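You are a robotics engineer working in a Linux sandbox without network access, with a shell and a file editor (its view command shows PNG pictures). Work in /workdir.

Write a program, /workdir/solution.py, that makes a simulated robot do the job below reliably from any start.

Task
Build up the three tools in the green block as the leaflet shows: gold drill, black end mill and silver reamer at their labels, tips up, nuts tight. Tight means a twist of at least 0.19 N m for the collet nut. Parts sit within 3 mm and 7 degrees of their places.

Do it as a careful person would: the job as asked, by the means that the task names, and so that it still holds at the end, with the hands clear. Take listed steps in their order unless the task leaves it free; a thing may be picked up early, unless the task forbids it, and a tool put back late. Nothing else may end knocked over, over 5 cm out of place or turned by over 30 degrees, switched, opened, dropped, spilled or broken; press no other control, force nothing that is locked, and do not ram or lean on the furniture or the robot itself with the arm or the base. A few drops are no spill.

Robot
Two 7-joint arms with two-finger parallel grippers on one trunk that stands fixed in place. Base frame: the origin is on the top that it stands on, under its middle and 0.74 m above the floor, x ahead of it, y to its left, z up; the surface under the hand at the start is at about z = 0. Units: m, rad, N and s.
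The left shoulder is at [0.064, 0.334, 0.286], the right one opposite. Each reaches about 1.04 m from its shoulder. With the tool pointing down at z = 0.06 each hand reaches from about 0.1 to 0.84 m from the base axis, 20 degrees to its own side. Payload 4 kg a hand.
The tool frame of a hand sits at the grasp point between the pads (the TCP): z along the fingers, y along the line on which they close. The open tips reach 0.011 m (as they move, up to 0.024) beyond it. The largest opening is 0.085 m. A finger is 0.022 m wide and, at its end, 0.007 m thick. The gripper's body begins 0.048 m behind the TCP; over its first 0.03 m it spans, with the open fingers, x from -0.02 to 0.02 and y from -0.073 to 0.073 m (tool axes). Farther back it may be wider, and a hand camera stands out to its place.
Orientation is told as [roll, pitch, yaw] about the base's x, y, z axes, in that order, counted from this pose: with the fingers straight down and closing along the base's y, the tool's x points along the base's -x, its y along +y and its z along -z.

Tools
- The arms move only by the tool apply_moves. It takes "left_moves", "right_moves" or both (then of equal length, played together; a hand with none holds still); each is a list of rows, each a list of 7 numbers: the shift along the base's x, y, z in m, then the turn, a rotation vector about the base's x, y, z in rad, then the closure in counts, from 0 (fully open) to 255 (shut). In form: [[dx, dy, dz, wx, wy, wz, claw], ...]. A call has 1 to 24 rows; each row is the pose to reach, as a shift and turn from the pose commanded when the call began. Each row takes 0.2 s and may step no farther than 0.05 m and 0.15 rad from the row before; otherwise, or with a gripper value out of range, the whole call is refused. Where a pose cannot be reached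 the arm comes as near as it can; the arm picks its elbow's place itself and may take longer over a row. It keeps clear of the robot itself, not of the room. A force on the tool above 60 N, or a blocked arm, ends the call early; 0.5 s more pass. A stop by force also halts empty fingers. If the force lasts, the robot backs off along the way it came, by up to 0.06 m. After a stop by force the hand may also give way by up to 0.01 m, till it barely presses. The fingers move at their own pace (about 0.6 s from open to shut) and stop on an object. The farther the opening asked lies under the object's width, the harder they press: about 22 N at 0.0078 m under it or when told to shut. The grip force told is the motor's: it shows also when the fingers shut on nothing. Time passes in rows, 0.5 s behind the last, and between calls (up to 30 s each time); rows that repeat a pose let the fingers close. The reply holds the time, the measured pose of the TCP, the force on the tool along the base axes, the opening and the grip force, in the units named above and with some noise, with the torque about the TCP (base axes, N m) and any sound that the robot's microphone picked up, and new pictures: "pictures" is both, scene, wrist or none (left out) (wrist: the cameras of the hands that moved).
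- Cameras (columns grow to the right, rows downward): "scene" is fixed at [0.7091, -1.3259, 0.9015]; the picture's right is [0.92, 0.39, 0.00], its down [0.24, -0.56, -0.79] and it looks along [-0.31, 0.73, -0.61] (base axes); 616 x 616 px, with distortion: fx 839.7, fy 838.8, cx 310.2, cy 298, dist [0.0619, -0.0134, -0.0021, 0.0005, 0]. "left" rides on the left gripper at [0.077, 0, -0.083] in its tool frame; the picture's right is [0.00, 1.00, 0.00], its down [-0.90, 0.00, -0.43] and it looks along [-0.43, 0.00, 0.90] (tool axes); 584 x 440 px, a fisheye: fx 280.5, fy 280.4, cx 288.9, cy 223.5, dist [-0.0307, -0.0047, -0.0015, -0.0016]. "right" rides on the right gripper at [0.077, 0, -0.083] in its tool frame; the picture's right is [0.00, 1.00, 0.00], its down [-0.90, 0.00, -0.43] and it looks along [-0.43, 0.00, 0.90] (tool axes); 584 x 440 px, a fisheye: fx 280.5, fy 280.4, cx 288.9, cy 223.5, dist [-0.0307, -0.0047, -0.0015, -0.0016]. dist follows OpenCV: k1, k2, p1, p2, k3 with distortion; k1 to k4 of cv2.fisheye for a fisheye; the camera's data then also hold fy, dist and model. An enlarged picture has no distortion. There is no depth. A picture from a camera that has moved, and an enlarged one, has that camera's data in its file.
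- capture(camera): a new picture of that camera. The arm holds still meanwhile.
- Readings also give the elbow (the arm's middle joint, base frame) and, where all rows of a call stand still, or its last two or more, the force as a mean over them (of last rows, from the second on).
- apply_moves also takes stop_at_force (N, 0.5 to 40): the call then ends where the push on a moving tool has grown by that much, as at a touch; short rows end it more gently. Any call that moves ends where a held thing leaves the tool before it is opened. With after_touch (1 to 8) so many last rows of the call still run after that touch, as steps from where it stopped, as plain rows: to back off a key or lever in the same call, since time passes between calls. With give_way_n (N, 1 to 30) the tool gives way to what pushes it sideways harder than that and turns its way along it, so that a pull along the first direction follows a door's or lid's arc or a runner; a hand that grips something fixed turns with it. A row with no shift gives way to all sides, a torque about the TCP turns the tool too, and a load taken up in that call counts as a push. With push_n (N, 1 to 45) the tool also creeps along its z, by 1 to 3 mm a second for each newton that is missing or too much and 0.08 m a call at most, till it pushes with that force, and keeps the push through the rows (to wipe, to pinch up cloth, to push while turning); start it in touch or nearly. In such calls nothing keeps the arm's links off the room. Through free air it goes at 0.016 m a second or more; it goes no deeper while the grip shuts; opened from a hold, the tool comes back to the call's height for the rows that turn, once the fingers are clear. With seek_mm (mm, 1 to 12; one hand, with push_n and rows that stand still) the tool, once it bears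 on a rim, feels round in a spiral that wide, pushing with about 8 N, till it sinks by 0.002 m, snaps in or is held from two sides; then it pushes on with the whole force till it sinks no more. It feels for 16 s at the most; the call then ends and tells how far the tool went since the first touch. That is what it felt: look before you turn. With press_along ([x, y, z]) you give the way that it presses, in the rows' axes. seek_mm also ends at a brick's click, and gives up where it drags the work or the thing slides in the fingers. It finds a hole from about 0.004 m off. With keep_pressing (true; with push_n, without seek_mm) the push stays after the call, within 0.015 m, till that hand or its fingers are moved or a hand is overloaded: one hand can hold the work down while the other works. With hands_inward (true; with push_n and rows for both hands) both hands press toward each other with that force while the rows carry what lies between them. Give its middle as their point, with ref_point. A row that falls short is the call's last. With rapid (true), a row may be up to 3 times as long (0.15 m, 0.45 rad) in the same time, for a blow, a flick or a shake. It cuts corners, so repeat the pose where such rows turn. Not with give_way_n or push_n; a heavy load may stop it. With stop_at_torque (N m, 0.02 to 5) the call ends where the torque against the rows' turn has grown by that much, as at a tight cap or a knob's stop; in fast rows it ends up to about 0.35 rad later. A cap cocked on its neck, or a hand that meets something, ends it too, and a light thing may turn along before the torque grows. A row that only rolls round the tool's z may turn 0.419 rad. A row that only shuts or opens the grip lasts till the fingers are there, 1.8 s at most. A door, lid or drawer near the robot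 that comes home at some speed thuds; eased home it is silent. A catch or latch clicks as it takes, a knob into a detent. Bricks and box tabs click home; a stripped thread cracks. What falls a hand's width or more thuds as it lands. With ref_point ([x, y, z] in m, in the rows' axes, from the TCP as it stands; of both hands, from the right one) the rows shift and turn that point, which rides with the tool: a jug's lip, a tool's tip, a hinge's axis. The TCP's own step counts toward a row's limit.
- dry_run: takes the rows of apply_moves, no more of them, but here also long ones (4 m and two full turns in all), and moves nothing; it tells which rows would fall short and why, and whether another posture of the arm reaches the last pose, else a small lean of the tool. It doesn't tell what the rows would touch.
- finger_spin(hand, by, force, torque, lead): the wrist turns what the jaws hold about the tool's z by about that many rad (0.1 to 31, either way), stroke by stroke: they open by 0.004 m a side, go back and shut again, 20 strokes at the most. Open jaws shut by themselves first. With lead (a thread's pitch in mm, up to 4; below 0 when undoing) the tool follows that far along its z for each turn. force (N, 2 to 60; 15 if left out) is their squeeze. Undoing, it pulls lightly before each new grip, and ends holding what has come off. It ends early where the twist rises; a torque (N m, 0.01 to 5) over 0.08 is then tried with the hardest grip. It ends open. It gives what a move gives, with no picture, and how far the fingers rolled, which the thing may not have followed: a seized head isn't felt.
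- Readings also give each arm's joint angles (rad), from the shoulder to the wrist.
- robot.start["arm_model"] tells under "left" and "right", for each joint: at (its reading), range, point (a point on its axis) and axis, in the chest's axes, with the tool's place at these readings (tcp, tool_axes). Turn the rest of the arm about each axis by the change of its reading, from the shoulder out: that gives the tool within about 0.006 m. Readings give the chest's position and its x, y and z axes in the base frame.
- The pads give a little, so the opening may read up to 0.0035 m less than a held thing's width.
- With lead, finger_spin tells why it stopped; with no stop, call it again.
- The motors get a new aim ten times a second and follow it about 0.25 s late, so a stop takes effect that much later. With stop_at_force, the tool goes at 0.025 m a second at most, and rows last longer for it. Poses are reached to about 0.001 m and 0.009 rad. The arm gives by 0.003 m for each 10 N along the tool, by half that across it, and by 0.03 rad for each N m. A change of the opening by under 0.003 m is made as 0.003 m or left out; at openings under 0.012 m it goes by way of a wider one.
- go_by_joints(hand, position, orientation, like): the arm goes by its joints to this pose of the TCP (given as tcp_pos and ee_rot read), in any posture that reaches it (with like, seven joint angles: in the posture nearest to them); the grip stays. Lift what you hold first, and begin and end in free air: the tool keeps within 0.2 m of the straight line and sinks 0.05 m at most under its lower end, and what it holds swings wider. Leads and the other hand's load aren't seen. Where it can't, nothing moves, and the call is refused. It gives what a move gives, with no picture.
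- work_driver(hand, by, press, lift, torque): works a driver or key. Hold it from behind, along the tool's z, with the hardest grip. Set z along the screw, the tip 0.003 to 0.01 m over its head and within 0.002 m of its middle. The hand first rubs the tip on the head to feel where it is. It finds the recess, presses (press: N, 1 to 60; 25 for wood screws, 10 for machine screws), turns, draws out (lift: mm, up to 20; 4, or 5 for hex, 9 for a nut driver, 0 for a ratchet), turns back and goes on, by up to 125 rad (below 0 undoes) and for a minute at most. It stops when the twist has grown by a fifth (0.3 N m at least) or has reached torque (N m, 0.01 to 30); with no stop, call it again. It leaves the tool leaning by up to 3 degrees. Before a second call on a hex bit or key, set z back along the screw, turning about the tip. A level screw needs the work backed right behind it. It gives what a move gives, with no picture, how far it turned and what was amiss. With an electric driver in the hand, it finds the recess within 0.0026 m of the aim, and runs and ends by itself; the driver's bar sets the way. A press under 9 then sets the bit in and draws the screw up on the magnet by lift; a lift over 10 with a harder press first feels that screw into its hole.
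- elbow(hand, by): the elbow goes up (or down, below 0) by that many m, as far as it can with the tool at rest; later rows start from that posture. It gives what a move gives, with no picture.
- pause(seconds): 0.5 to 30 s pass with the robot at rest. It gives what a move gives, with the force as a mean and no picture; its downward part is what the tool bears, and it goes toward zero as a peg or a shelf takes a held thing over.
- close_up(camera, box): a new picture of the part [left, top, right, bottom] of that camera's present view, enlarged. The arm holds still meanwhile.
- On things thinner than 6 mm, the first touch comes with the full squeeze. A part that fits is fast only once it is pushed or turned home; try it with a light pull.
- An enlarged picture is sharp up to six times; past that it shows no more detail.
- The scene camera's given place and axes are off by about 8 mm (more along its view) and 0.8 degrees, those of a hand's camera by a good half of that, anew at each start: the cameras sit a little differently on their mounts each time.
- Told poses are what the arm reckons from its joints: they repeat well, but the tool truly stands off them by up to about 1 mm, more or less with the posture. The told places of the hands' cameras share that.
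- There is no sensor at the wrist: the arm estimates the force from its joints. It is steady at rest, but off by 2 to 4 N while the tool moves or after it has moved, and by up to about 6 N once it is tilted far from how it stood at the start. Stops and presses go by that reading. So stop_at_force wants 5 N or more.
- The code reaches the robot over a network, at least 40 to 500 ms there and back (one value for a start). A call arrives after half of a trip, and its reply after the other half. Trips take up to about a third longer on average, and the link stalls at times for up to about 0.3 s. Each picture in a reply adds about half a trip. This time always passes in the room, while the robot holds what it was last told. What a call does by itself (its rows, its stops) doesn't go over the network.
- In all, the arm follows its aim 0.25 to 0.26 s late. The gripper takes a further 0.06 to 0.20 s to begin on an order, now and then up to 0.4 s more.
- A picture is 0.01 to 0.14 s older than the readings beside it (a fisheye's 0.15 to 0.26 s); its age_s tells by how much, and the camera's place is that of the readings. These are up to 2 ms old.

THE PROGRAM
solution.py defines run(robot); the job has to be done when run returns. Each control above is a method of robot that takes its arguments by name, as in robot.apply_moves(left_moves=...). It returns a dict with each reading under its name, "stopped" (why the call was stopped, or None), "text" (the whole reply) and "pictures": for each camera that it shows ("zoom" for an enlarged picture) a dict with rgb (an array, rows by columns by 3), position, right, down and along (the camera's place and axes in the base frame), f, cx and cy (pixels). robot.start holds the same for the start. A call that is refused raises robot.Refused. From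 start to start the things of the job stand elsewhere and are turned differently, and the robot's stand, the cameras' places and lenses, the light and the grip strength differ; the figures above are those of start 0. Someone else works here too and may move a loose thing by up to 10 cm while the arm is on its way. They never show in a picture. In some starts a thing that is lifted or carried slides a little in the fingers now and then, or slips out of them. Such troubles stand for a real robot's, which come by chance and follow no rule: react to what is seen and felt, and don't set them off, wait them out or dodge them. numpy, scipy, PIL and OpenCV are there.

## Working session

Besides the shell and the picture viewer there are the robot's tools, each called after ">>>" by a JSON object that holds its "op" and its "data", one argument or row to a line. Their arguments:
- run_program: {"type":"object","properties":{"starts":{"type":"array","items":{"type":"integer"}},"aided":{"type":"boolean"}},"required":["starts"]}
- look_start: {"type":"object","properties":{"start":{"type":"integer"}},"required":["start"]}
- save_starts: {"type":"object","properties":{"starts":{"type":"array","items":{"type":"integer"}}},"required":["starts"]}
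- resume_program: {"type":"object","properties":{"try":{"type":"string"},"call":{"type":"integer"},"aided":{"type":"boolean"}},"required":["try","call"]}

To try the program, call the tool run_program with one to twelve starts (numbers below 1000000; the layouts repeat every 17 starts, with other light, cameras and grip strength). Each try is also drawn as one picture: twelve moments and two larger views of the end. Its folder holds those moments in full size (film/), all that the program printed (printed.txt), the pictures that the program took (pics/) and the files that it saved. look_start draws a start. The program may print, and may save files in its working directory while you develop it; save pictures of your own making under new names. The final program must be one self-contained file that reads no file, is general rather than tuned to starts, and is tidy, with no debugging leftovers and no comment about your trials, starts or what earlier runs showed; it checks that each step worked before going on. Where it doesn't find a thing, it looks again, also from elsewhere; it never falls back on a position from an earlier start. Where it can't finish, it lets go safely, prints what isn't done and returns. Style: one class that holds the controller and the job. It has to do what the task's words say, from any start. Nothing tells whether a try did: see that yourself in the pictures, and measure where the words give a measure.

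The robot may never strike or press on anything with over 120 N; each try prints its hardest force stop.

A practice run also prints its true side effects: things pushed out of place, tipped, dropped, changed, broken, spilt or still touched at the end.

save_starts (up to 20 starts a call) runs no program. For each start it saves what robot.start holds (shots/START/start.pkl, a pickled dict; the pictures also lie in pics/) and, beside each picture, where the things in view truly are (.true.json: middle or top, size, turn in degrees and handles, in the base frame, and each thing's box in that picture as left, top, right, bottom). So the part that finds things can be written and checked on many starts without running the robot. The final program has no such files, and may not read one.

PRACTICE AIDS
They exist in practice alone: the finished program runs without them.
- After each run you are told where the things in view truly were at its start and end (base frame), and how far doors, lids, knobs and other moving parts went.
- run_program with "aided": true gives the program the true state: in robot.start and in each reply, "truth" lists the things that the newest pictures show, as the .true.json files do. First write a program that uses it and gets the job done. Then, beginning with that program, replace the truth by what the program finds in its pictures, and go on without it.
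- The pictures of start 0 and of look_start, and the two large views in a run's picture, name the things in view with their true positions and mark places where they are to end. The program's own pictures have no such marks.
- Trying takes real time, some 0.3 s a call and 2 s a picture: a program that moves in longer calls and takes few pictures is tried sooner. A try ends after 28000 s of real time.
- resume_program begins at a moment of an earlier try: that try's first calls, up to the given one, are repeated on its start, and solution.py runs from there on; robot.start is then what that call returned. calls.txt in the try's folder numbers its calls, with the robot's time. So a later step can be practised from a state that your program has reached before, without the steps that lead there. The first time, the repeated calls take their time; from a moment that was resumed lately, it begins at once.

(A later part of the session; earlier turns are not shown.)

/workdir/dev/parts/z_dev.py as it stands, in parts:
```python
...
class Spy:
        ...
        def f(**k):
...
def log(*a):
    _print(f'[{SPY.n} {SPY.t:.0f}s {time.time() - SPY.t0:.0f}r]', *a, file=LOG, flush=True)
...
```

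```bash
cd /workdir; cat > dev/f.sh <<'E'
#!/bin/bash
# f.sh run from to width
awk -v a=$2 -v b=$3 '{n=substr($1,2)+0} n>=a&&n<=b' /workdir/runs/$1/log.txt | grep -vE "\] +(apply|go_by)" | sed -E 's/ [0-9]+r\]/]/; s/np.float64//g; s/ +/ /g; s/\[ /[/g; s/ \]/]/g' | grep -vE "fixtures|stock|REFUSED|=====|NOTHING" | grep -vE "inspect.*(nut|collet|chuck|drill|mill|reamer) mid.*true tilt 0 " | cut -c1-${4:-150}
E
chmod +x dev/f.sh; echo 213; dev/f.sh 034_start213 486 800; echo 110; dev/f.sh 034_start110 178 530 | head -40;  dev/f.sh 034_start110 811 1400 | head -60
```

```text
213
[779 1684s] take mill mid [0.3941 -0.3065 0.013] tilt 90.0 score 0.03 ERR [-107.9 105.5 -31.] true tilt 0 yaw -44.0 socket 0.0
[780 1687s] take mill mid [0.3941 -0.3065 0.013] tilt 90.0 score 0.03 ERR [-107.9 105.5 -31.] true tilt 0 yaw -44.0 socket None
[781 1689s] PRINT Once more: the mill is out of reach.
110
[178 357s] DROP collet [0.5878 -0.4462 0.1943 -0.005 -0.007 -1.04]
[180 360s] PRINT Once more: the collet has slipped out of the fingers.
[218 426s] inspect ['chuck', 'collet'] [0.5883 -0.4517 0.012] -> collet mid [0.594 -0.4599 0.0111] tilt 82.5 score 0.33 ERR [-1. -0.9 0.1] true tilt 8
[218 426s] take collet mid [0.3242 -0.1625 0.0175] tilt 0.0 score 0.49 ERR [0.2 -1.5 -0.5] true tilt 0 yaw 112.0 socket -0.095
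[224 437s] hover collet mid [0.3227 -0.1627 0.0175] tilt 0.0 score 0.64 ERR [-1.3 -1.7 -0.5] true tilt 0 yaw 112.0
[227 445s] PRINT Once more: the collet has slipped out of the fingers.
[267 509s] inspect ['collet'] [0.594 -0.4599 0.0111] -> collet mid [0.5939 -0.4594 0.0111] tilt 82.5 score 0.29 ERR [-1.1 -0.4 0.1] true tilt 82 yaw 3
[274 527s] inspect ['chuck', 'collet'] [0.3934 -0.1079 0.012] -> collet mid [0.4083 -0.1078 0.0111] tilt 82.5 score 0.35 ERR [-0.7 -0.8 0.1] true tilt
[274 527s] take collet mid [0.5939 -0.4594 0.0111] tilt 82.5 score 0.29 ERR [-1.1 -0.4 0.1] true tilt 82 yaw 33.0 socket -0.095
[280 545s] hover collet mid [0.5949 -0.4597 0.0111] tilt 82.5 score 0.52 ERR [-0.1 -0.7 0.1] true tilt 82 yaw 33.0
[283 553s] PRINT Once more: the collet has slipped out of the fingers.
[321 623s] inspect ['chuck', 'collet'] [0.6031 -0.4751 0.012] -> collet mid [0.6022 -0.4738 0.0111] tilt 82.5 score 0.31 ERR [-0.8 -1.8 0.1] true tilt
[448 905s] inspect ['collet'] [0.4083 -0.1078 0.0111] -> collet mid [0.4098 -0.1061 0.0111] tilt 82.5 score 0.44 ERR [-0.2 -0.1 0.1] true tilt 82 yaw 
[448 905s] take collet mid [0.6022 -0.4738 0.0111] tilt 82.5 score 0.31 ERR [-0.8 -1.8 0.1] true tilt 82 yaw 57.0 socket -0.095
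[449 908s] take collet mid [0.6022 -0.4738 0.0111] tilt 82.5 score 0.31 ERR [-0.8 -1.8 0.1] true tilt 82 yaw 57.0 socket None
[454 919s] hover collet mid [0.6014 -0.4733 0.0111] tilt 82.5 score 0.41 ERR [-1.6 -1.3 0.1] true tilt 82 yaw 57.0
[457 928s] taken [0.6106 -0.4806 0.0279 0. -0.045 2.471] held [-0.0282 0. 0.0204] [0.9846 -0. -0.175]
[458 950s] PRINT Once more: the collet has slipped out of the fingers.
[497 1014s] inspect ['collet'] [0.4098 -0.1061 0.0111] -> collet mid [0.4095 -0.1058 0.0111] tilt 82.5 score 0.44 ERR [-0.5 0.2 0.1] true tilt 82 yaw 
[503 1026s] inspect ['chuck', 'collet'] [0.5607 -0.4199 0.012] -> collet mid [0.5669 -0.4199 0.0111] tilt 82.5 score 0.35 ERR [-1.1 -0.9 0.1] true til
[503 1026s] take collet mid [0.5669 -0.4199 0.0111] tilt 82.5 score 0.35 ERR [-1.1 -0.9 0.1] true tilt 82 yaw 73.0 socket -0.095
[510 1045s] hover collet mid [0.5668 -0.42 0.0111] tilt 82.5 score 0.50 ERR [-1.2 -1. 0.1] true tilt 82 yaw 73.0
[513 1052s] PRINT Once more: the collet has slipped out of the fingers.
[811 1681s] DROP mill [0.2817 -0.29 0.2233 -0.007 0.003 1.396]
[813 1683s] PRINT Once more: the mill has slipped out of the fingers.
[817 1690s] sight mill mid [0.2959 -0.2694 0.1228] tilt 0.8 score 0.33 ERR [43.9 58.6 111.8] true tilt 100 yaw -33.0 foot 0.0878 axis off [-0.2 0.6 0.
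[820 1695s] sight mill mid [0.2964 -0.2695 0.1233] tilt 1.7 score 0.31 ERR [44.4 58.5 112.3] true tilt 100 yaw -33.0 foot 0.0883 axis off [-0.2 0.6 0.
[820 1695s] PRINT Once more: the mill does not show in its place.
[854 1754s] inspect ['chuck', 'collet'] [0.2426 -0.339 0.012] -> reamer mid [0.2492 -0.323 0.005] tilt 90.0 score 0.40 ERR [-2.8 5. -6.] true tilt 100
[854 1754s] take mill mid [0.2516 -0.3186 0.005] tilt 90.0 score 0.40 ERR [-0.4 9.4 -6.] true tilt 100 yaw -33.0 socket 0.0
[855 1757s] take mill mid [0.2516 -0.3186 0.005] tilt 90.0 score 0.40 ERR [-0.4 9.4 -6.] true tilt 100 yaw -33.0 socket None
[859 1764s] hover mill mid [0.2516 -0.3186 0.005] tilt 90.0 score 0.40 ERR [-0.4 9.4 -6.] true tilt 100 yaw -33.0
[860 1769s] hover mill mid [0.2516 -0.3186 0.005] tilt 90.0 score 0.40 ERR [-0.4 9.4 -6.] true tilt 100 yaw -33.0
[895 1833s] inspect ['chuck', 'collet'] [0.1938 -0.2901 0.012] -> reamer mid [0.1935 -0.2865 0.005] tilt 90.0 score 0.44 ERR [1.5 1.5 -4.] true tilt 9
[895 1833s] take mill mid [0.1901 -0.2902 0.005] tilt 90.0 score 0.44 ERR [-1.9 -2.2 -4.] true tilt 98 yaw -46.0 socket 0.0
[896 1836s] take mill mid [0.1901 -0.2902 0.005] tilt 90.0 score 0.44 ERR [-1.9 -2.2 -4.] true tilt 98 yaw -46.0 socket None
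[899 1840s] hover reamer mid [0.1935 -0.2865 0.005] tilt 90.0 score 0.44 ERR [1.5 1.5 -4.] true tilt 98 yaw -46.0
[900 1846s] hover reamer mid [0.1935 -0.2865 0.005] tilt 90.0 score 0.44 ERR [1.5 1.5 -4.] true tilt 98 yaw -46.0
[935 1908s] inspect ['chuck', 'collet'] [0.2107 -0.358 0.012] -> reamer mid [0.2146 -0.3402 0.005] tilt 90.0 score 0.52 ERR [-3.4 -5.2 0.] true tilt 9
[935 1908s] take mill mid [0.2164 -0.3356 0.005] tilt 90.0 score 0.52 ERR [-1.6 -0.6 0.] true tilt 90 yaw -21.0 socket 0.0
[941 1916s] hover mill mid [0.2183 -0.3322 0.005] tilt 90.0 score 0.66 ERR [0.3 2.8 0.] true tilt 90 yaw -21.0
[944 1925s] taken [0.2029 -0.3735 0.0242 0.003 -0.876 1.199] held [-0.0359 0. 0.073] [0.6404 -0. -0.7681]
[952 1937s] dead mill mid [0.2963 -0.2696 0.1811] tilt 0.3 score 0.66 ERR [0.3 -0.6 -1.9] true tilt 0 yaw 67.0
[953 1943s] lowered [0.2965 -0.2694 0.0868] False
[959 1951s] sight mill mid [0.2965 -0.2691 0.123] tilt 0.9 score 0.81 ERR [-0.5 -0.1 0.] true tilt 0 yaw 68.0 foot 0.088 axis off [-0.1 0.2 0.] views 
[959 1951s] take drill mid [0.4163 -0.5413 0.044] tilt 0.0 score 0.64 ERR [-0.7 -1.3 0.] true tilt 0 yaw -39.0 socket -0.095
[963 1956s] hover drill mid [0.4159 -0.5402 0.044] tilt 0.0 score 0.71 ERR [-1.1 -0.2 0.] true tilt 0 yaw -39.0
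[966 1963s] taken [0.416 -0.5402 0.0752 0.003 0.003 0.874] held [-0.0001 0. 0.0692] [0.003 0. -1.]
[968 1970s] DROP drill [0.26 -0.2584 0.2358 0.002 0.005 0.879]
[970 1972s] PRINT Once more: the drill has slipped out of the fingers.
[1025 2074s] take drill mid [0.2593 -0.2608 0.083] tilt 0.0 score 0.60 ERR [-0.7 -1.8 -17.] true tilt 0 yaw -32.0 socket -0.095
[1029 2080s] PRINT Once more: the drill is no longer where it was.
[1071 2154s] take drill mid [0.2595 -0.2607 0.083] tilt 0.0 score 0.59 ERR [-0.5 -1.7 -17.] true tilt 0 yaw -32.0 socket -0.095
[1075 2160s] PRINT Once more: the drill is no longer where it was.
[1125 2248s] take drill mid [0.2595 -0.2605 0.083] tilt 0.0 score 0.61 ERR [-0.5 -1.5 -17.] true tilt 0 yaw -32.0 socket -0.095
[1129 2254s] PRINT Once more: the drill is no longer where it was.
[1190 2370s] take drill mid [0.2589 -0.261 0.083] tilt 0.0 score 0.61 ERR [-1.1 -2. -17.] true tilt 0 yaw -32.0 socket -0.095
[1194 2377s] PRINT Once more: the drill is no longer where it was.
[1247 2473s] take drill mid [0.2593 -0.2607 0.083] tilt 0.0 score 0.58 ERR [-0.7 -1.7 -17.] true tilt 0 yaw -32.0 socket -0.095
[1251 2480s] PRINT Once more: the drill is no longer where it was.
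[1293 2552s] take drill mid [0.26 -0.2598 0.083] tilt 0.0 score 0.71 ERR [-0. -0.8 -17.] true tilt 0 yaw -32.0 socket -0.095
[1298 2560s] hover drill mid [0.2593 -0.2603 0.083] tilt 0.0 score 0.70 ERR [-0.7 -1.3 -17.] true tilt 0 yaw -32.0
[1301 2566s] taken [0.2587 -0.26 0.1154 -0.002 0. -0.175] held [-0.0006 0. 0.0704] [0. -0. -1.]
[1307 2571s] dead drill mid [0.2301 -0.2026 0.1845] tilt 0.1 score 0.70 ERR [0.1 -0.6 -17.5] true tilt 0 yaw -17.0
[1308 2576s] lowered [0.229 -0.2022 0.086] False
[1314 2584s] sight drill mid [0.2293 -0.2021 0.1257] tilt 0.2 score 0.75 ERR [-0.7 -0.1 -0.3] true tilt 0 yaw -16.0 foot 0.0877 axis off [0.2 0.3 0.] 
[1314 2584s] take reamer mid [0.3699 -0.5972 0.046] tilt 0.0 score 0.72 ERR [-2.1 -1.2 0.] true tilt 0 yaw -39.0 socket 0.095
[1319 2590s] hover reamer mid [0.3709 -0.5968 0.046] tilt 0.0 score 0.66 ERR [-1.1 -0.8 0.] true tilt 0 yaw -39.0
[1322 2597s] taken [0.3707 -0.5967 0.0763 0.004 -0.002 -1.4] held [-0. 0. 0.0703] [-0.002 0. -1.]
[1323 2598s] DROP reamer [0.3548 -0.5424 0.2376 0.004 -0.002 -1.4]
[1325 2601s] PRINT Once more: the reamer has slipped out of the fingers.
[1353 2655s] take reamer mid [0.3535 -0.5423 0.046] tilt 0.0 score 0.68 ERR [-1.5 -0.3 -18.] true tilt 0 yaw -67.0 socket 0.095
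[1358 2660s] hover reamer mid [0.3536 -0.5425 0.046] tilt 0.0 score 0.64 ERR [-1.4 -0.5 -18.] true tilt 0 yaw -67.0
[1361 2667s] taken [0.3538 -0.5422 0.0765 0.004 0.003 2.792] held [-0.0003 0. 0.0705] [0.003 0. -1.]
[1366 2671s] dead reamer mid [0.363 -0.3376 0.186] tilt 0.2 score 0.64 ERR [-1. -0.6 -18.] true tilt 0 yaw -32.0
[1367 2676s] lowered [0.3631 -0.3373 0.0855] False
[1372 2684s] sight reamer mid [0.3639 -0.3373 0.1281] tilt 0.9 score 0.73 ERR [-0.1 -1.3 0.1] true tilt 0 yaw -33.0 foot 0.0881 axis off [-0.5 -0.8 0.
[1372 2684s] take nut mid [0.5056 -0.5216 0.035] tilt 0.0 score 0.59 ERR [-1.4 -0.6 0.] true tilt 0 yaw -39.0 socket 0.0
[1377 2690s] hover nut mid [0.5064 -0.5224 0.035] tilt 0.0 score 0.63 ERR [-0.6 -1.4 0.] true tilt 0 yaw -39.0
[1380 2698s] taken [0.5062 -0.5222 0.0489 -0.001 -0.003 -2.095] held [0. 0. 0.0249] [-0.003 -0. -1.]
[1385 2703s] dead nut mid [0.2966 -0.2692 0.1918] tilt 0.0 score 0.63 ERR [-0.4 -2.2 -0.2] true tilt 0 yaw -4.0
[1386 2709s] lowered [0.2968 -0.2683 0.1101] True
[1391 2716s] sight nut mid [0.296 -0.2663 0.1233] tilt 6.5 score 0.62 ERR [-1. -0.3 2.3] true tilt 8 yaw -4.0 foot 0.1124 axis off [-0.1 0.8 0.] views
```

```bash
cd /workdir/dev; wc -l parts/*; cat parts/a_head.py parts/b_geom.py
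```

```text
   77 parts/a_head.py
  142 parts/b_geom.py
  308 parts/c_vision.py
  172 parts/d_find.py
  864 parts/e_job.py
  137 parts/z_dev.py
 1700 total
"""Builds up a drill, an end mill and a reamer in the green block: chucks, then collets, then cutters, then nuts.

The hand camera surveys the bench and is calibrated on the block's sockets. Parts are found by fitting their
outlines to the pictures. Each part is looked at just before it is taken, and again once it is in its place.
"""
from collections import Counter
from contextlib import suppress
from copy import copy
from functools import lru_cache, partial
from itertools import combinations, cycle, islice, permutations
from types import SimpleNamespace

import cv2
import numpy as np
from PIL import Image, ImageDraw, ImageFont
from scipy.optimize import least_squares
from scipy.spatial.transform import Rotation

UP = np.array([0.0, 0.0, 1.0])

# The robot. A pose is [x, y, z, roll, pitch, yaw], as the robot tells it.
FINGERS_DOWN = np.diag([-1.0, 1.0, -1.0])
SHOULDERS = {"left": np.array([0.06, 0.33, 0.286]), "right": np.array([0.06, -0.33, 0.286])}
UPPER_ARM, FOREARM, WRIST_TO_TCP = 0.421, 0.3145, 0.3095
JOINT_RANGES = np.array([[-2.8, -1.0, 0.5, -1.9, 0.15, -2.85], [2.8, 2.0, 2.51, 1.9, 1.92, 2.85]])
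JOINT_SWEEPS = np.array([0.5, 0.5, 0.4, 0.25, 0.35, 0.1])  # about how far each radian moves the hand
FULL_OPENING, METRES_PER_COUNT = 0.0853, 0.000336
PALM_DEPTH = 0.048
CAMERA_PLACE = np.array([0.077, 0.0, -0.083])
CLEAR_SIGHT = np.array([-0.259, 0.0, 0.966])  # from the camera, past the finger tips
TRAVEL_HEIGHT = 0.115  # above every part that stands on the bench
PLAY = 0.011  # by how much the fingers open wider than a part
SLIDE = 0.013  # by how much a part may sink between the pads
MOST_LEAN = 1.25  # of a hand that takes or places a part
HEADINGS = np.radians(np.arange(0, 360, 10))

# The fixtures. The block's x runs along its row of sockets, with the labels on the side of -y.
BLOCK, PLATE, KEYS = (0.268, 0.072, 0.063), (0.29, 0.122, 0.008), (0.06, 0.016, 0.071)
PARTS_STAND, CHUCK_STAND = (0.176, 0.204, 0.024), (0.076, 0.23, 0.056)
LEAFLET = (0.42, 0.138, 0.265)
SOCKET_PITCH, SOCKET_RADIUS, KEY_HEIGHT = 0.095, 0.0172, 0.008
LABEL_HEIGHT = 0.040
LABELS = {"drill": "T0 TWIST DRILL", "mill": "T0 END MILL", "reamer": "T0 REAMER"}
CUTTER_HOLE = 0.018
THREAD_PITCH, THREAD_LENGTH, TIGHT = 0.0015, 0.006, 0.19

# Where the survey looks from: x and y in the block's frame, x away from the arm, and the turn of the wrist.
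STATIONS = [(0.4, 0.08, -40), (0.44, 0.0, -110), (0.25, -0.12, -130), (0.1, 0.08, -50), (0.02, -0.02, 20),
            (-0.12, 0.08, 70), (-0.28, -0.06, 110), (-0.33, 0.1, 40)]

# The parts, all round.
#   profile: (height, radius) from the foot up and over the top face
#   rests:   (tilt, height of the middle) of the ways it can rest on a flat top
#   grips:   the height on it that the pads take when it stands, when it lies and when it is upside down
#   depths:  how far behind the finger tips that height may lie
#   seat:    the height of its foot when it is in place; rim: the top of what it is set into
#   crown:   the height on it above which it looks unlike that rim; clear: how well its crown must show there
KINDS = {
    "chuck": SimpleNamespace(
        profile=[(0, 0.009), (0.048, 0.0159), (0.048, 0.023), (0.064, 0.023), (0.064, 0.015), (0.084, 0.015),
                 (0.084, 0.016), (0.098, 0.016), (0.098, 0.0125)],
        rests=[(0, 0.049), (1.274, 0.0218), (1.571, 0.023), (3.141, 0.049)], grips=(0.091, 0.056, 0.056),
        depths=(0.02, 0.015, 0.011, 0.006), seat=0.014, rim=0.061, crown=0.047, clear=0.4),
    "collet": SimpleNamespace(
        profile=[(0, 0.009), (0.027, 0.0125), (0.0305, 0.0125), (0.0305, 0.0087), (0.035, 0.0087), (0.035, 0.0055)],
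        rests=[(0, 0.0175), (1.44, 0.0111), (3.141, 0.0175)], grips=(0.0285, 0.0285, 0.02),
        depths=(0.008, 0.005, 0.002), seat=0.088, rim=0.112, crown=0.031, clear=0.25),
    "nut": SimpleNamespace(
        profile=[(0, 0.0165), (0, 0.021), (0.019, 0.021), (0.022, 0.0186), (0.022, 0.0098)],
        rests=[(0, 0.011), (1.571, 0.021), (3.141, 0.011)], grips=(0.014, 0.011, 0.01),
        depths=(0.011, 0.007, 0.003, 0), seat=0.108, rim=0.078, crown=0.0, clear=0.37),
    **{name: SimpleNamespace(
        profile=[(0, 0.005), (length, 0.005)],
        rests=[(0, length / 2 - CUTTER_HOLE), (1.571, 0.005)], grips=(0.056, 0.056, 0.02),
        depths=(0.01, 0.0035, -0.0015, -0.004, -0.006), seat=0.088, rim=0.123, crown=0.035, clear=0.52)
       for name, length in (("drill", 0.076), ("mill", 0.070), ("reamer", 0.080))},
}


# ---------------------------------------------------------------- geometry

def unit(v):
    return v / (np.linalg.norm(v, axis=-1, keepdims=True) + 1e-12)


def wrap(angle, period=2 * np.pi):
    return (angle + period / 2) % period - period / 2


def grid(*values):
    """Every combination of the values, one to a row."""
    return np.stack(np.meshgrid(*values, indexing="ij"), -1).reshape(-1, len(values))


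def about_z(angle):
    return Rotation.from_rotvec(np.multiply.outer(angle, UP)).as_matrix()


def about_y(angle):
    return Rotation.from_rotvec(np.multiply.outer(angle, [0, 1, 0])).as_matrix()


def frame_along(axis, towards=(0.6, 0.8, 1e-3)):
    """Axes, as columns, with z along the axis and x as near to the other direction as can be."""
    y = unit(np.cross(axis, towards) + 1e-9)
    return np.stack([np.cross(y, axis), y, np.broadcast_to(axis, y.shape)], -1)


def on_bench(place, points):
    """Takes points from the frame of a fixture that stands at [x, y, yaw] into the base frame."""
    return np.asarray(points) @ about_z(place[2]).T + place * [1, 1, 0]


def tool_axes(poses):
    return Rotation.from_euler("xyz", np.asarray(poses)[..., 3:]).as_matrix() @ FINGERS_DOWN


def poses_holding(point, target, angles):
    """Poses with these [roll, pitch, yaw] that bring a point of the tool frame onto the target."""
    poses = np.concatenate([np.zeros_like(angles), angles], -1)
    poses[..., :3] = target - (tool_axes(poses) @ np.asarray(point)[..., None])[..., 0]
    return poses


def raised(poses, height):
    """Poses that are so much higher, by the way that runs along the pads."""
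    across = tool_axes(poses)[..., 1]
    way = (UP - across * across[..., 2:]) / (1 - across[..., 2:] ** 2)
    return poses + np.asarray(height)[..., None] * np.concatenate([way, 0 * way], -1)


def tip_reach(opening):
    """How far the finger tips stand beyond the TCP: the fingers swing on links."""
    return np.sqrt(0.0572 ** 2 - (opening / 2 - 0.005) ** 2) - 0.033


def hand_spheres(opening):
    """Rows of [x, y, z, radius] in the tool frame that fill the gripper, its camera and the wrist."""
    y, z = opening / 2, tip_reach(opening)
    finger = [(x, y + dy, z - 0.001, 0.001) for x in (-0.010, 0.010) for dy in (0.001, 0.006)]
    finger += [(x, y + 0.004, z - dz, 0.0045) for x in (-0.007, 0, 0.007) for dz in (0.0045, 0.013)]
    finger += [(x, y + 0.007, z - dz, 0.008) for x in (-0.004, 0.004) for dz in (0.023, 0.034)]
    knuckle = np.array([(0, y + 0.014, z - 0.051, 0.018), (0, 0.046 + 0.3 * y, -0.075, 0.019)])
    finger = np.vstack([finger, knuckle, knuckle.mean(0)])
    body = [(0, -0.016, -0.076, 0.028), (0, 0.016, -0.076, 0.028), (-0.038, 0, -0.1, 0.022),
            (0.081, 0, -0.099, 0.022), (0.052, 0, -0.11, 0.02), (0, 0, -0.11, 0.041), (0, 0, -0.14, 0.043)]
    body += [(0.055, side, -0.151, 0.025) for side in (-0.027, 0, 0.027)]
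    body += [(0, 0, -back, 0.048) for back in (0.175, 0.21, 0.245, 0.28, 0.315)]
    return np.vstack([finger, finger * [1, -1, 1, 1], body])


def sphere_centres(spheres, poses):
    return poses[..., None, :3] + spheres[:, :3] @ np.swapaxes(tool_axes(poses), -1, -2)


def lowest(spheres, poses):
    return (sphere_centres(spheres, poses)[..., 2] - spheres[:, 3]).min(-1)


def box(centre, axes, size):
    """Distance function of a box whose edges lie along the columns of axes."""
    def distance(points):
        beyond = np.abs((points - centre) @ axes) - np.asarray(size) / 2
        return np.linalg.norm(np.maximum(beyond, 0), axis=-1) + np.minimum(beyond.max(-1), 0)
    return distance


def slab(place, size):
    """Distance function of a box that stands on the bench at [x, y, yaw]."""
    return box(on_bench(place, size[2] / 2 * UP), about_z(place[2]), size)


def slope(place, width):
    """Distance function of the leaning leaflet, with its front edge at [x, y, yaw], and of what is behind it."""
    face = np.array(LEAFLET) * [0, 1, 1]
    axes = frame_along(unit(face), (1, 0, 0))
    return box(on_bench(place, face / 2 + 0.1 * axes[:, 1]), about_z(place[2]) @ axes,
               [width, 0.21, np.linalg.norm(face) + 0.01])


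def cylinder(start, end, radius):
    """Distance function of a cylinder with flat ends."""
    start, end = np.asarray(start, float), np.asarray(end, float)

    def distance(points):
        offset = points - (start + end) / 2
        along = offset @ unit(end - start)
        out = np.sqrt(np.maximum((offset ** 2).sum(-1) - along ** 2, 0)) - radius
        past = np.abs(along) - np.linalg.norm(end - start) / 2
        return np.hypot(np.maximum(out, 0), np.maximum(past, 0)) + np.minimum(np.maximum(out, past), 0)
    return distance


def joints_of(shoulder, poses):
    """The arm with its elbow up and its third joint at 0: the other six angles, as the left arm counts them."""
    axes = tool_axes(poses)
    x, y, z = np.moveaxis(poses[..., :3] - WRIST_TO_TCP * axes[..., 2] - shoulder, -1, 0)
    stretch = (x * x + y * y + z * z - UPPER_ARM ** 2 - FOREARM ** 2) / (2 * UPPER_ARM * FOREARM)
    bend = np.arccos(np.clip(stretch, -1, 1))
    lean = np.arctan2(np.hypot(x, y), z) - np.arctan2(FOREARM * np.sin(bend), UPPER_ARM + FOREARM * np.cos(bend))
    bearing = np.arctan2(y, x)
    hand = np.swapaxes(about_z(bearing) @ about_y(lean + bend), -1, -2) @ axes
    return np.stack([-bearing, lean, bend, np.arctan2(hand[..., 1, 2], hand[..., 0, 2]),
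                     np.arccos(hand[..., 2, 2].clip(-1, 1)), np.arctan2(-hand[..., 2, 1], hand[..., 2, 0])], -1)


def poses_of(shoulder, joints):
    """The poses of the tool for such angles, and the places of the elbow."""
    upper_arm = about_z(-joints[..., 0]) @ about_y(joints[..., 1])
    forearm = upper_arm @ about_y(joints[..., 2])
    axes = forearm @ about_z(joints[..., 3]) @ about_y(joints[..., 4]) @ about_z(joints[..., 5] + np.pi)
    elbows = shoulder + UPPER_ARM * upper_arm[..., 2]
    places = elbows + FOREARM * forearm[..., 2] + WRIST_TO_TCP * axes[..., 2]
    return np.concatenate([places, Rotation.from_matrix(axes @ FINGERS_DOWN).as_euler("xyz")], -1), elbows


def room_of(joints):
    """How far the joints are from the ends of their working range, in about the metres that this is worth."""
    return (np.minimum(joints - JOINT_RANGES[0], JOINT_RANGES[1] - joints) * [0.3, 0.3, 0.3, 0.1, 0.1, 0.1]).min(-1)
```

```bash
cd /workdir/dev; cat parts/c_vision.py
```

```text
# ---------------------------------------------------------------- pictures

def make_view(picture, mount=np.zeros(6), hand=()):
    """A picture with its camera. What the spheres in hand cover is marked as unseen."""
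    left, _, right = np.linalg.svd([picture["right"], picture["down"], picture["along"]])
    view = SimpleNamespace(rgb=picture["rgb"], told=(np.array(picture["position"]), left @ right), edges={},
                           focal=np.array([picture["f"], picture.get("fy", picture["f"])]),
                           centre=np.array([picture["cx"], picture["cy"]]),
                           fisheye=picture["dist"] if picture.get("model") == "fisheye" else None)
    set_mount(view, mount)
    view.seen = np.ones(view.rgb.shape[:2], np.float32)
    if view.fisheye is not None:
        rows, columns = np.indices(view.seen.shape)
        view.seen[np.hypot(columns - view.centre[0], rows - view.centre[1]) > view.focal[0]] = 0
    for *centre, radius in hand:
        if (centre - view.eye) @ view.axes[2] > 1.5 * radius:
            ring = about_z(np.linspace(0, 2 * np.pi, 12))[:, 0] @ frame_along(unit(centre - view.eye)).T
            cv2.fillConvexPoly(view.seen, project(view, centre + (radius + 0.002) * ring).astype(np.int32), 0)
    return view


def set_mount(view, mount):
    """Corrects the told place of a camera by a shift and a turn in its own axes."""
    eye, axes = view.told
    view.eye, view.axes = eye + mount[:3] @ axes, Rotation.from_rotvec(mount[3:]).as_matrix() @ axes


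def project(view, points):
    local = (points - view.eye.astype(points.dtype)) @ view.axes.T.astype(points.dtype)
    if view.fisheye is None:
        scale = 1 / np.maximum(local[..., 2], 1e-3)
    else:
        off_axis = np.hypot(local[..., 0], local[..., 1]) + 1e-9
        angle = np.minimum(np.arctan2(off_axis, local[..., 2]), 1.4)
        scale = angle * np.polyval(np.array([*view.fisheye[::-1], 1], points.dtype), angle * angle) / off_axis
    return local[..., :2] * scale[..., None] * view.focal.astype(points.dtype) + view.centre.astype(points.dtype)


def read_pixels(image, pixels):
    flat = pixels.reshape(-1, 2).astype(np.float32)
    padded = np.pad(flat, ((0, 1024 - len(flat) % 1024), (0, 0))).reshape(-1, 1024, 2)
    values = cv2.remap(image, padded, None, cv2.INTER_LINEAR)
    return values.reshape(-1, *image.shape[2:])[:len(flat)].reshape(pixels.shape[:-1] + image.shape[2:])


def agreement(views, images, points):
    """The mean of the views' images at these points in space, over the views that see them."""
    total = count = 0
    for view, image in zip(views, images):
        pixels = project(view, points)
        seen = read_pixels(view.seen, pixels)
        total, count = total + seen * read_pixels(image, pixels), count + seen
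    return total / np.maximum(count, 1)


def carving(views, images, points):
    """Like agreement, but over the three views that give least, so that what is only in line with a thing fades."""
    values = [np.where(read_pixels(view.seen, pixels) > 0.99, read_pixels(image, pixels), np.nan)
              for view, image in zip(views, images) for pixels in [project(view, points)]]
    return np.nansum(np.sort(values, axis=0)[:3], axis=0) / 3


def colour_lead(view, channel):
    """From 0 to 1: how clearly one of red, green and blue leads the other two."""
    rgb = cv2.GaussianBlur(view.rgb.astype(np.float32), (0, 0), 0.7)
    lead = (rgb[..., channel] - np.delete(rgb, channel, -1).max(-1)) / (rgb[..., channel] + 10)
    return np.clip(lead / 0.25, 0, 1)


def paleness(view):
    """The logarithm of the picture's whiteness, without its thin dark print."""
    return 2 * np.log(cv2.morphologyEx(view.rgb.min(-1), cv2.MORPH_CLOSE, np.ones((7, 7))) + np.float32(20))


def edge_field(view, blur):
    """Sharp edges as vectors of twice their angle, about 1 long whatever their contrast; blur is in radians."""
    if blur not in view.edges:
        focal = view.focal[0]
        sharp = max(0.7, 0.0006 * focal)
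        image = cv2.GaussianBlur(np.log(view.rgb.astype(np.float32) + 20), (0, 0), sharp)
        image -= cv2.GaussianBlur(image, (0, 0), 4 * sharp)
        dx, dy = (cv2.Sobel(image, cv2.CV_32F, i, 1 - i, scale=sharp / 8) for i in (1, 0))
        field = np.stack([(dx * dx - dy * dy).mean(-1), 2 * (dx * dy).mean(-1)], -1)
        strength = (dx * dx + dy * dy).mean(-1)
        reach = 2 * int(2 * sharp) + 1
        field *= (view.seen / (cv2.dilate(strength, np.ones((reach, reach))) + 0.011 ** 2))[..., None]
        view.edges[blur] = cv2.GaussianBlur(field, (0, 0), blur * focal) * np.float32(np.hypot(1, blur * focal / sharp))
    return view.edges[blur]


def oddness(view):
    """How much grey patches stand out from what is round them, as small parts do."""
    sharp, usual = cv2.GaussianBlur(view.rgb, (0, 0), 0.7), cv2.medianBlur(view.rgb, 31)
    contrast = np.abs((np.log(sharp + np.float32(20)) - np.log(usual + np.float32(20))).mean(-1))
    grey = 1 - np.maximum(colour_lead(view, 1), colour_lead(view, 2))
    return cv2.GaussianBlur(np.minimum(contrast, 0.35) * grey, (0, 0), 0.015 * view.focal[0])


def blank_edges(view, slabs):
    """Marks the open edges of boxes on the bench as unseen, so that they are not taken for the outline of a part."""
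    corners = grid([-0.5, 0.5], [-0.5, 0.5], [0, 1])
    edges = np.array([np.linspace(*ends, 12) for ends in combinations(corners, 2) if sum(ends[0] != ends[1]) == 1])
    for place, size in slabs:
        lines = on_bench(place, edges * size)
        lines = lines[slab(place, size)(lines[:, 6] + 0.001 * unit(view.eye - lines[:, 6])) > 0]
        cv2.polylines(view.seen, list(np.int32(project(view, lines))), False, 0,
                      round(0.004 * view.focal[0] / view.eye[2]))
    return view


def in_sight(kind, points, sight):
    """Which points, in a thing's own frame, its body leaves open to view from this direction."""
    rays = points + np.multiply.outer(np.geomspace(0.001, 0.08, 24), np.broadcast_to(sight, points.shape))
    wall = np.interp(rays[..., 2], *np.transpose(KINDS[kind].profile), left=0, right=0)
    return ~(np.hypot(rays[..., 0], rays[..., 1]) < wall - 0.0003).any(0)


@lru_cache(maxsize=None)
def contours(kind, hidden, count):
    """The edges that show on a thing whose lowest part is hidden, as pairs of neighbouring points: so many across
    it, then as many along it. One set for every 4 degrees between its axis and the camera, which is towards +x."""
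    profile = np.array(KINDS[kind].profile)
    rings = np.abs(np.diff(np.arctan2(*np.diff(profile, axis=0).T), prepend=np.inf, append=np.inf)) > 0.3
    rings[-1] = kind not in LABELS  # a fluted tip shows none
    points, tangents = [], []
    for height, radius in [*profile[rings], *[(hidden, np.interp(hidden, *profile.T))] * bool(hidden)]:
        ring = about_z(np.arange(0, 2 * np.pi, 0.0005 / radius))
        points.append(ring[:, :, 0] * radius + height * UP)
        tangents.append(ring[:, :, 1])
    for low, high in zip(profile, profile[1:]):
        side = np.linspace(low, high, int((high[0] - low[0]) / 0.0005))
        for sign in (-1, 1):
            points.append(np.c_[0 * side[:, 0], sign * side[:, 1], side[:, 0]])
            tangents.append(np.tile(unit(np.array([0, sign * (high[1] - low[1]), high[0] - low[0]])), (len(side), 1)))
    points, tangents = np.vstack(points), np.vstack(tangents)
    table = []
    for angle in np.radians(np.arange(0, 181, 4)):
        sight = np.array([np.sin(angle), 0, np.cos(angle)])
        extent = np.linalg.norm(np.cross(tangents, sight), axis=1)
        shown = extent * in_sight(kind, points, sight) * (points[:, 2] >= hidden)
        crosswise = np.abs(tangents[:, 1]) > 0.7 * extent
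        lengths = [np.cumsum(shown * group + 1e-9) for group in (crosswise, ~crosswise)]
        chosen = np.hstack([np.searchsorted(run, (np.arange(count) + 0.5) / count * run[-1]) for run in lengths])
        table.append([points[chosen], points[chosen] + 0.0005 * tangents[chosen]])
    return np.array(table, np.float32)


def edge_match(view, points, onward, blur):
    """How well the picture's edges run from each point towards its onward neighbour, from -1 to 1."""
    pixels = project(view, points)
    run = project(view, onward) - pixels
    x, y = run[..., 0], run[..., 1]
    field = read_pixels(edge_field(view, blur), pixels)
    return (field[..., 0] * (y * y - x * x) - field[..., 1] * 2 * x * y) / (x * x + y * y + 1e-9)


def outline_edges(kind, feet, axes, view, blur, hidden, count=64):
    """How well each point of a thing's outline lies on the picture's edges, for each of many places and directions."""
    sight = unit(view.eye - feet - axes * length_of(kind) * 0.7)
    steps = np.rint(np.degrees(np.arccos(np.clip((sight * axes).sum(-1), -1, 1))) / 4).astype(int)
    frames = frame_along(axes, sight).transpose(0, 2, 1).astype(np.float32)
    points = contours(kind, hidden, count)[steps] @ frames[:, None] + feet[:, None, None].astype(np.float32)
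    return edge_match(view, points[:, 0], points[:, 1], blur)


def outline_match(kind, feet, axes, view, blur, hidden=0.0, count=64):
    """The same for the outline as a whole: its edges across and along the thing both have to show."""
    across, along = outline_edges(kind, feet, axes, view, blur, hidden, count).reshape(-1, 2, count).mean(-1).T
    return (across + along) / 2 - 0.3 * np.abs(across - along)


def maximise(score, spread, rounds=6, tries=160):
    """The offset with the best score, by drawing offsets ever closer round the best ones so far."""
    random = np.random.default_rng(0)
    mean, shape = np.zeros(len(spread)), np.diag(spread)
    for _ in range(rounds):
        drawn = np.vstack([mean, mean + random.standard_normal((tries, len(shape))) @ shape])
        best = drawn[np.argsort(-score(drawn))[:tries // 10]]
        mean = best[:4].mean(0)
        shape = np.linalg.qr(np.vstack([(best - mean) / np.sqrt(len(best)), 0.25 * shape]), mode="r")
    return mean


def find_block(views):
    """The block's [x, y, yaw], roughly, from the largest green patch; None if there is none."""
    points = grid(np.arange(-0.2, 0.9, 0.004), np.arange(-0.8, 0.8, 0.004), [BLOCK[2]]).reshape(275, 400, 3)
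    green = np.uint8(agreement(views, [colour_lead(view, 1) for view in views], points) > 0.25)
    green = cv2.morphologyEx(cv2.morphologyEx(green, cv2.MORPH_OPEN, np.ones((2, 2))), cv2.MORPH_CLOSE, np.ones((5, 5)))
    count, labels, stats, _ = cv2.connectedComponentsWithStats(green)
    if count < 2 or stats[1:, 4].max() < 300:
        return None
    centre, size, angle = cv2.minAreaRect(np.float32(points[labels == 1 + stats[1:, 4].argmax()][:, :2]))
    yaw = np.radians(angle + 90 * (size[0] < size[1]))
    outward = centre - SHOULDERS["left" if centre[1] > 0 else "right"][:2]
    return np.array([*centre, yaw + np.pi * (about_z(yaw)[:2, 1] @ outward < 0)])


def sockets_of(block):
    return on_bench(block, [[step * SOCKET_PITCH, 0, BLOCK[2]] for step in (-1, 0, 1)])


def find_socket(view, centre, yaw, reach):
    """The pixel of a socket's middle, from the green round its steel rim, or None."""
    green = colour_lead(view, 1)
    spokes = about_z(yaw + np.radians(np.r_[40:141:5, 220:321:5]))[:, :, 0]

    def green_at(shifts, radius):
        return read_pixels(green, project(view, centre + np.c_[shifts, 0 * shifts[:, 0]][:, None] + radius * spokes))

    def contrast(shifts, band):
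        return (green_at(shifts, SOCKET_RADIUS + band) - green_at(shifts, SOCKET_RADIUS - band)).mean(-1)

    if read_pixels(view.seen, project(view, centre + SOCKET_RADIUS * spokes)).mean() < 0.85:
        return None
    shifts = grid(*[np.arange(-reach, reach, 0.0008)] * 2)
    shift = shifts[np.argmax(contrast(shifts, 0.001) + contrast(shifts, 0.003) + contrast(shifts, 0.006))]
    shift = shift + maximise(lambda more: contrast(shift + more, 0.0005), [0.0006] * 2, 4, 60)
    return project(view, centre + [*shift, 0]) if contrast(shift[None], 0.001)[0] > 0.3 else None


def calibrate(views, block, mount):
    """The block's [x, y, yaw] and the camera's mount that bring the sockets together in all views."""
    values = np.r_[block, mount]

    def misfit(values):
        sockets, errors = sockets_of(values[:3]), []
        for view, index, pixel in sightings:
            set_mount(view, values[3:])
            errors += [*(project(view, sockets[index]) - pixel) / view.focal * 300]
        return np.r_[errors, values[3:6] * 30, values[6:] * 15]

    for reach in (0.024, 0.004):
        sightings = [(view, index, pixel) for view in views for index, socket in enumerate(sockets_of(values[:3]))
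                     if (pixel := find_socket(view, socket, values[2], reach)) is not None]
        if len(sightings) < 6:
            raise RuntimeError("the block's sockets can't be made out")
        values = least_squares(misfit, values, loss="cauchy", f_scale=reach * 100, x_scale=0.001).x
        for view in views:
            set_mount(view, values[3:])
    return values[:3], values[3:]


def fit_panel(views, images, middle, across, along, guesses):
    """[x, y, yaw] and contrast of a rectangular face that is bright in the images, starting from the best guess.
    The face is given by its middle and its two half sides, in the thing's own frame."""
    t = np.linspace(-0.95, 0.95, 10)[:, None]
    sides = [(out, run) for out, run in ((across, along), (along, across)) for out in (out, -np.array(out))]
    border = np.vstack([np.add(middle, out) + t * run for out, run in sides])
    outward = np.vstack([unit(out + 0 * t) for out, _ in sides])

    def contrast(places, band):
        turned = np.stack([border - band * outward, border + band * outward])[:, None] @ about_z(-places[:, 2])
        points, total = (turned + (places * [1, 1, 0])[:, None]).astype(np.float32), 0
        for view, image in zip(views, images):
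            pixels = project(view, points)
            inside, outside = read_pixels(image, pixels)
            total = total + np.clip(inside - outside, -0.7, 0.7) * read_pixels(view.seen, pixels).min(0)
        return total.mean(-1) / len(views)

    place = guesses[np.argmax(contrast(guesses, 0.02))]
    for band in (0.012, 0.004):
        place = place + maximise(lambda more: contrast(place + more, band), [band, band, 8 * band], 4)
    return place, contrast(place[None], 0.008)[0]


def places_round(place, xs, ys, degrees):
    """Every [x, y, yaw] with these shifts and turns from a fixture's place, in its own frame."""
    return on_bench(place, grid(xs, ys, np.radians(degrees))) + place[2] * UP


def fit_block(views, rough):
    """The block's [x, y, yaw], by the three sockets that show in its green top."""
    green = [colour_lead(view, 1) for view in views]
    ring = SOCKET_RADIUS * about_z(np.radians(np.arange(0, 360, 45)))[:, :, 0]
    rings = np.array([(sockets_of(np.zeros(3))[:, None] + scale * ring).reshape(1, -1, 3) for scale in (1.5, 0.6)])

    def contrast(places):
        points = rings @ about_z(-places[:, 2]) + (places * [1, 1, 0])[:, None]
        outside, inside = agreement(views, green, points.astype(np.float32)).mean(-1)
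        return outside - inside

    guesses = places_round(rough, np.arange(-0.12, 0.13, 0.008), np.arange(-0.06, 0.07, 0.008), np.arange(-20, 21, 4))
    place = guesses[np.argmax(contrast(guesses))]
    return place + maximise(lambda more: contrast(place + more), [0.004, 0.004, 0.03], 4)


def read_label(view, block, x):
    """How well each of the labels' words matches the print on the block's side at this x."""
    heights, alongs = grid(np.linspace(0.012, -0.012, 49), np.linspace(-0.043, 0.043, 173)).T
    points = on_bench(block, np.c_[x + alongs, 0 * alongs - BLOCK[1] / 2, LABEL_HEIGHT + heights])
    grey = cv2.GaussianBlur(view.rgb.mean(-1).astype(np.float32), (0, 0), 1)
    label = read_pixels(grey, project(view, points)).reshape(49, 173)
    ink = cv2.morphologyEx(label, cv2.MORPH_BLACKHAT, np.ones((9, 9)))
    matches = []
    for words in LABELS.values():
        sheet = Image.new("L", (900, 120))
        ImageDraw.Draw(sheet).text((10, 10), words, 255, ImageFont.load_default(70), stroke_width=2)
        sheet = sheet.crop(sheet.getbbox())
        sheet = np.float32(sheet.resize((139, round(139 * sheet.height / sheet.width)), Image.LANCZOS))
        matches.append(cv2.matchTemplate(ink, cv2.GaussianBlur(sheet, (0, 0), 1), cv2.TM_CCOEFF_NORMED).max())
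    return np.array(matches)


def best_pairing(scores):
    """For each row, a column of its own, so that the scores add up to the most."""
    return max(permutations(range(len(scores))), key=lambda columns: scores[range(len(scores)), columns].sum())
```

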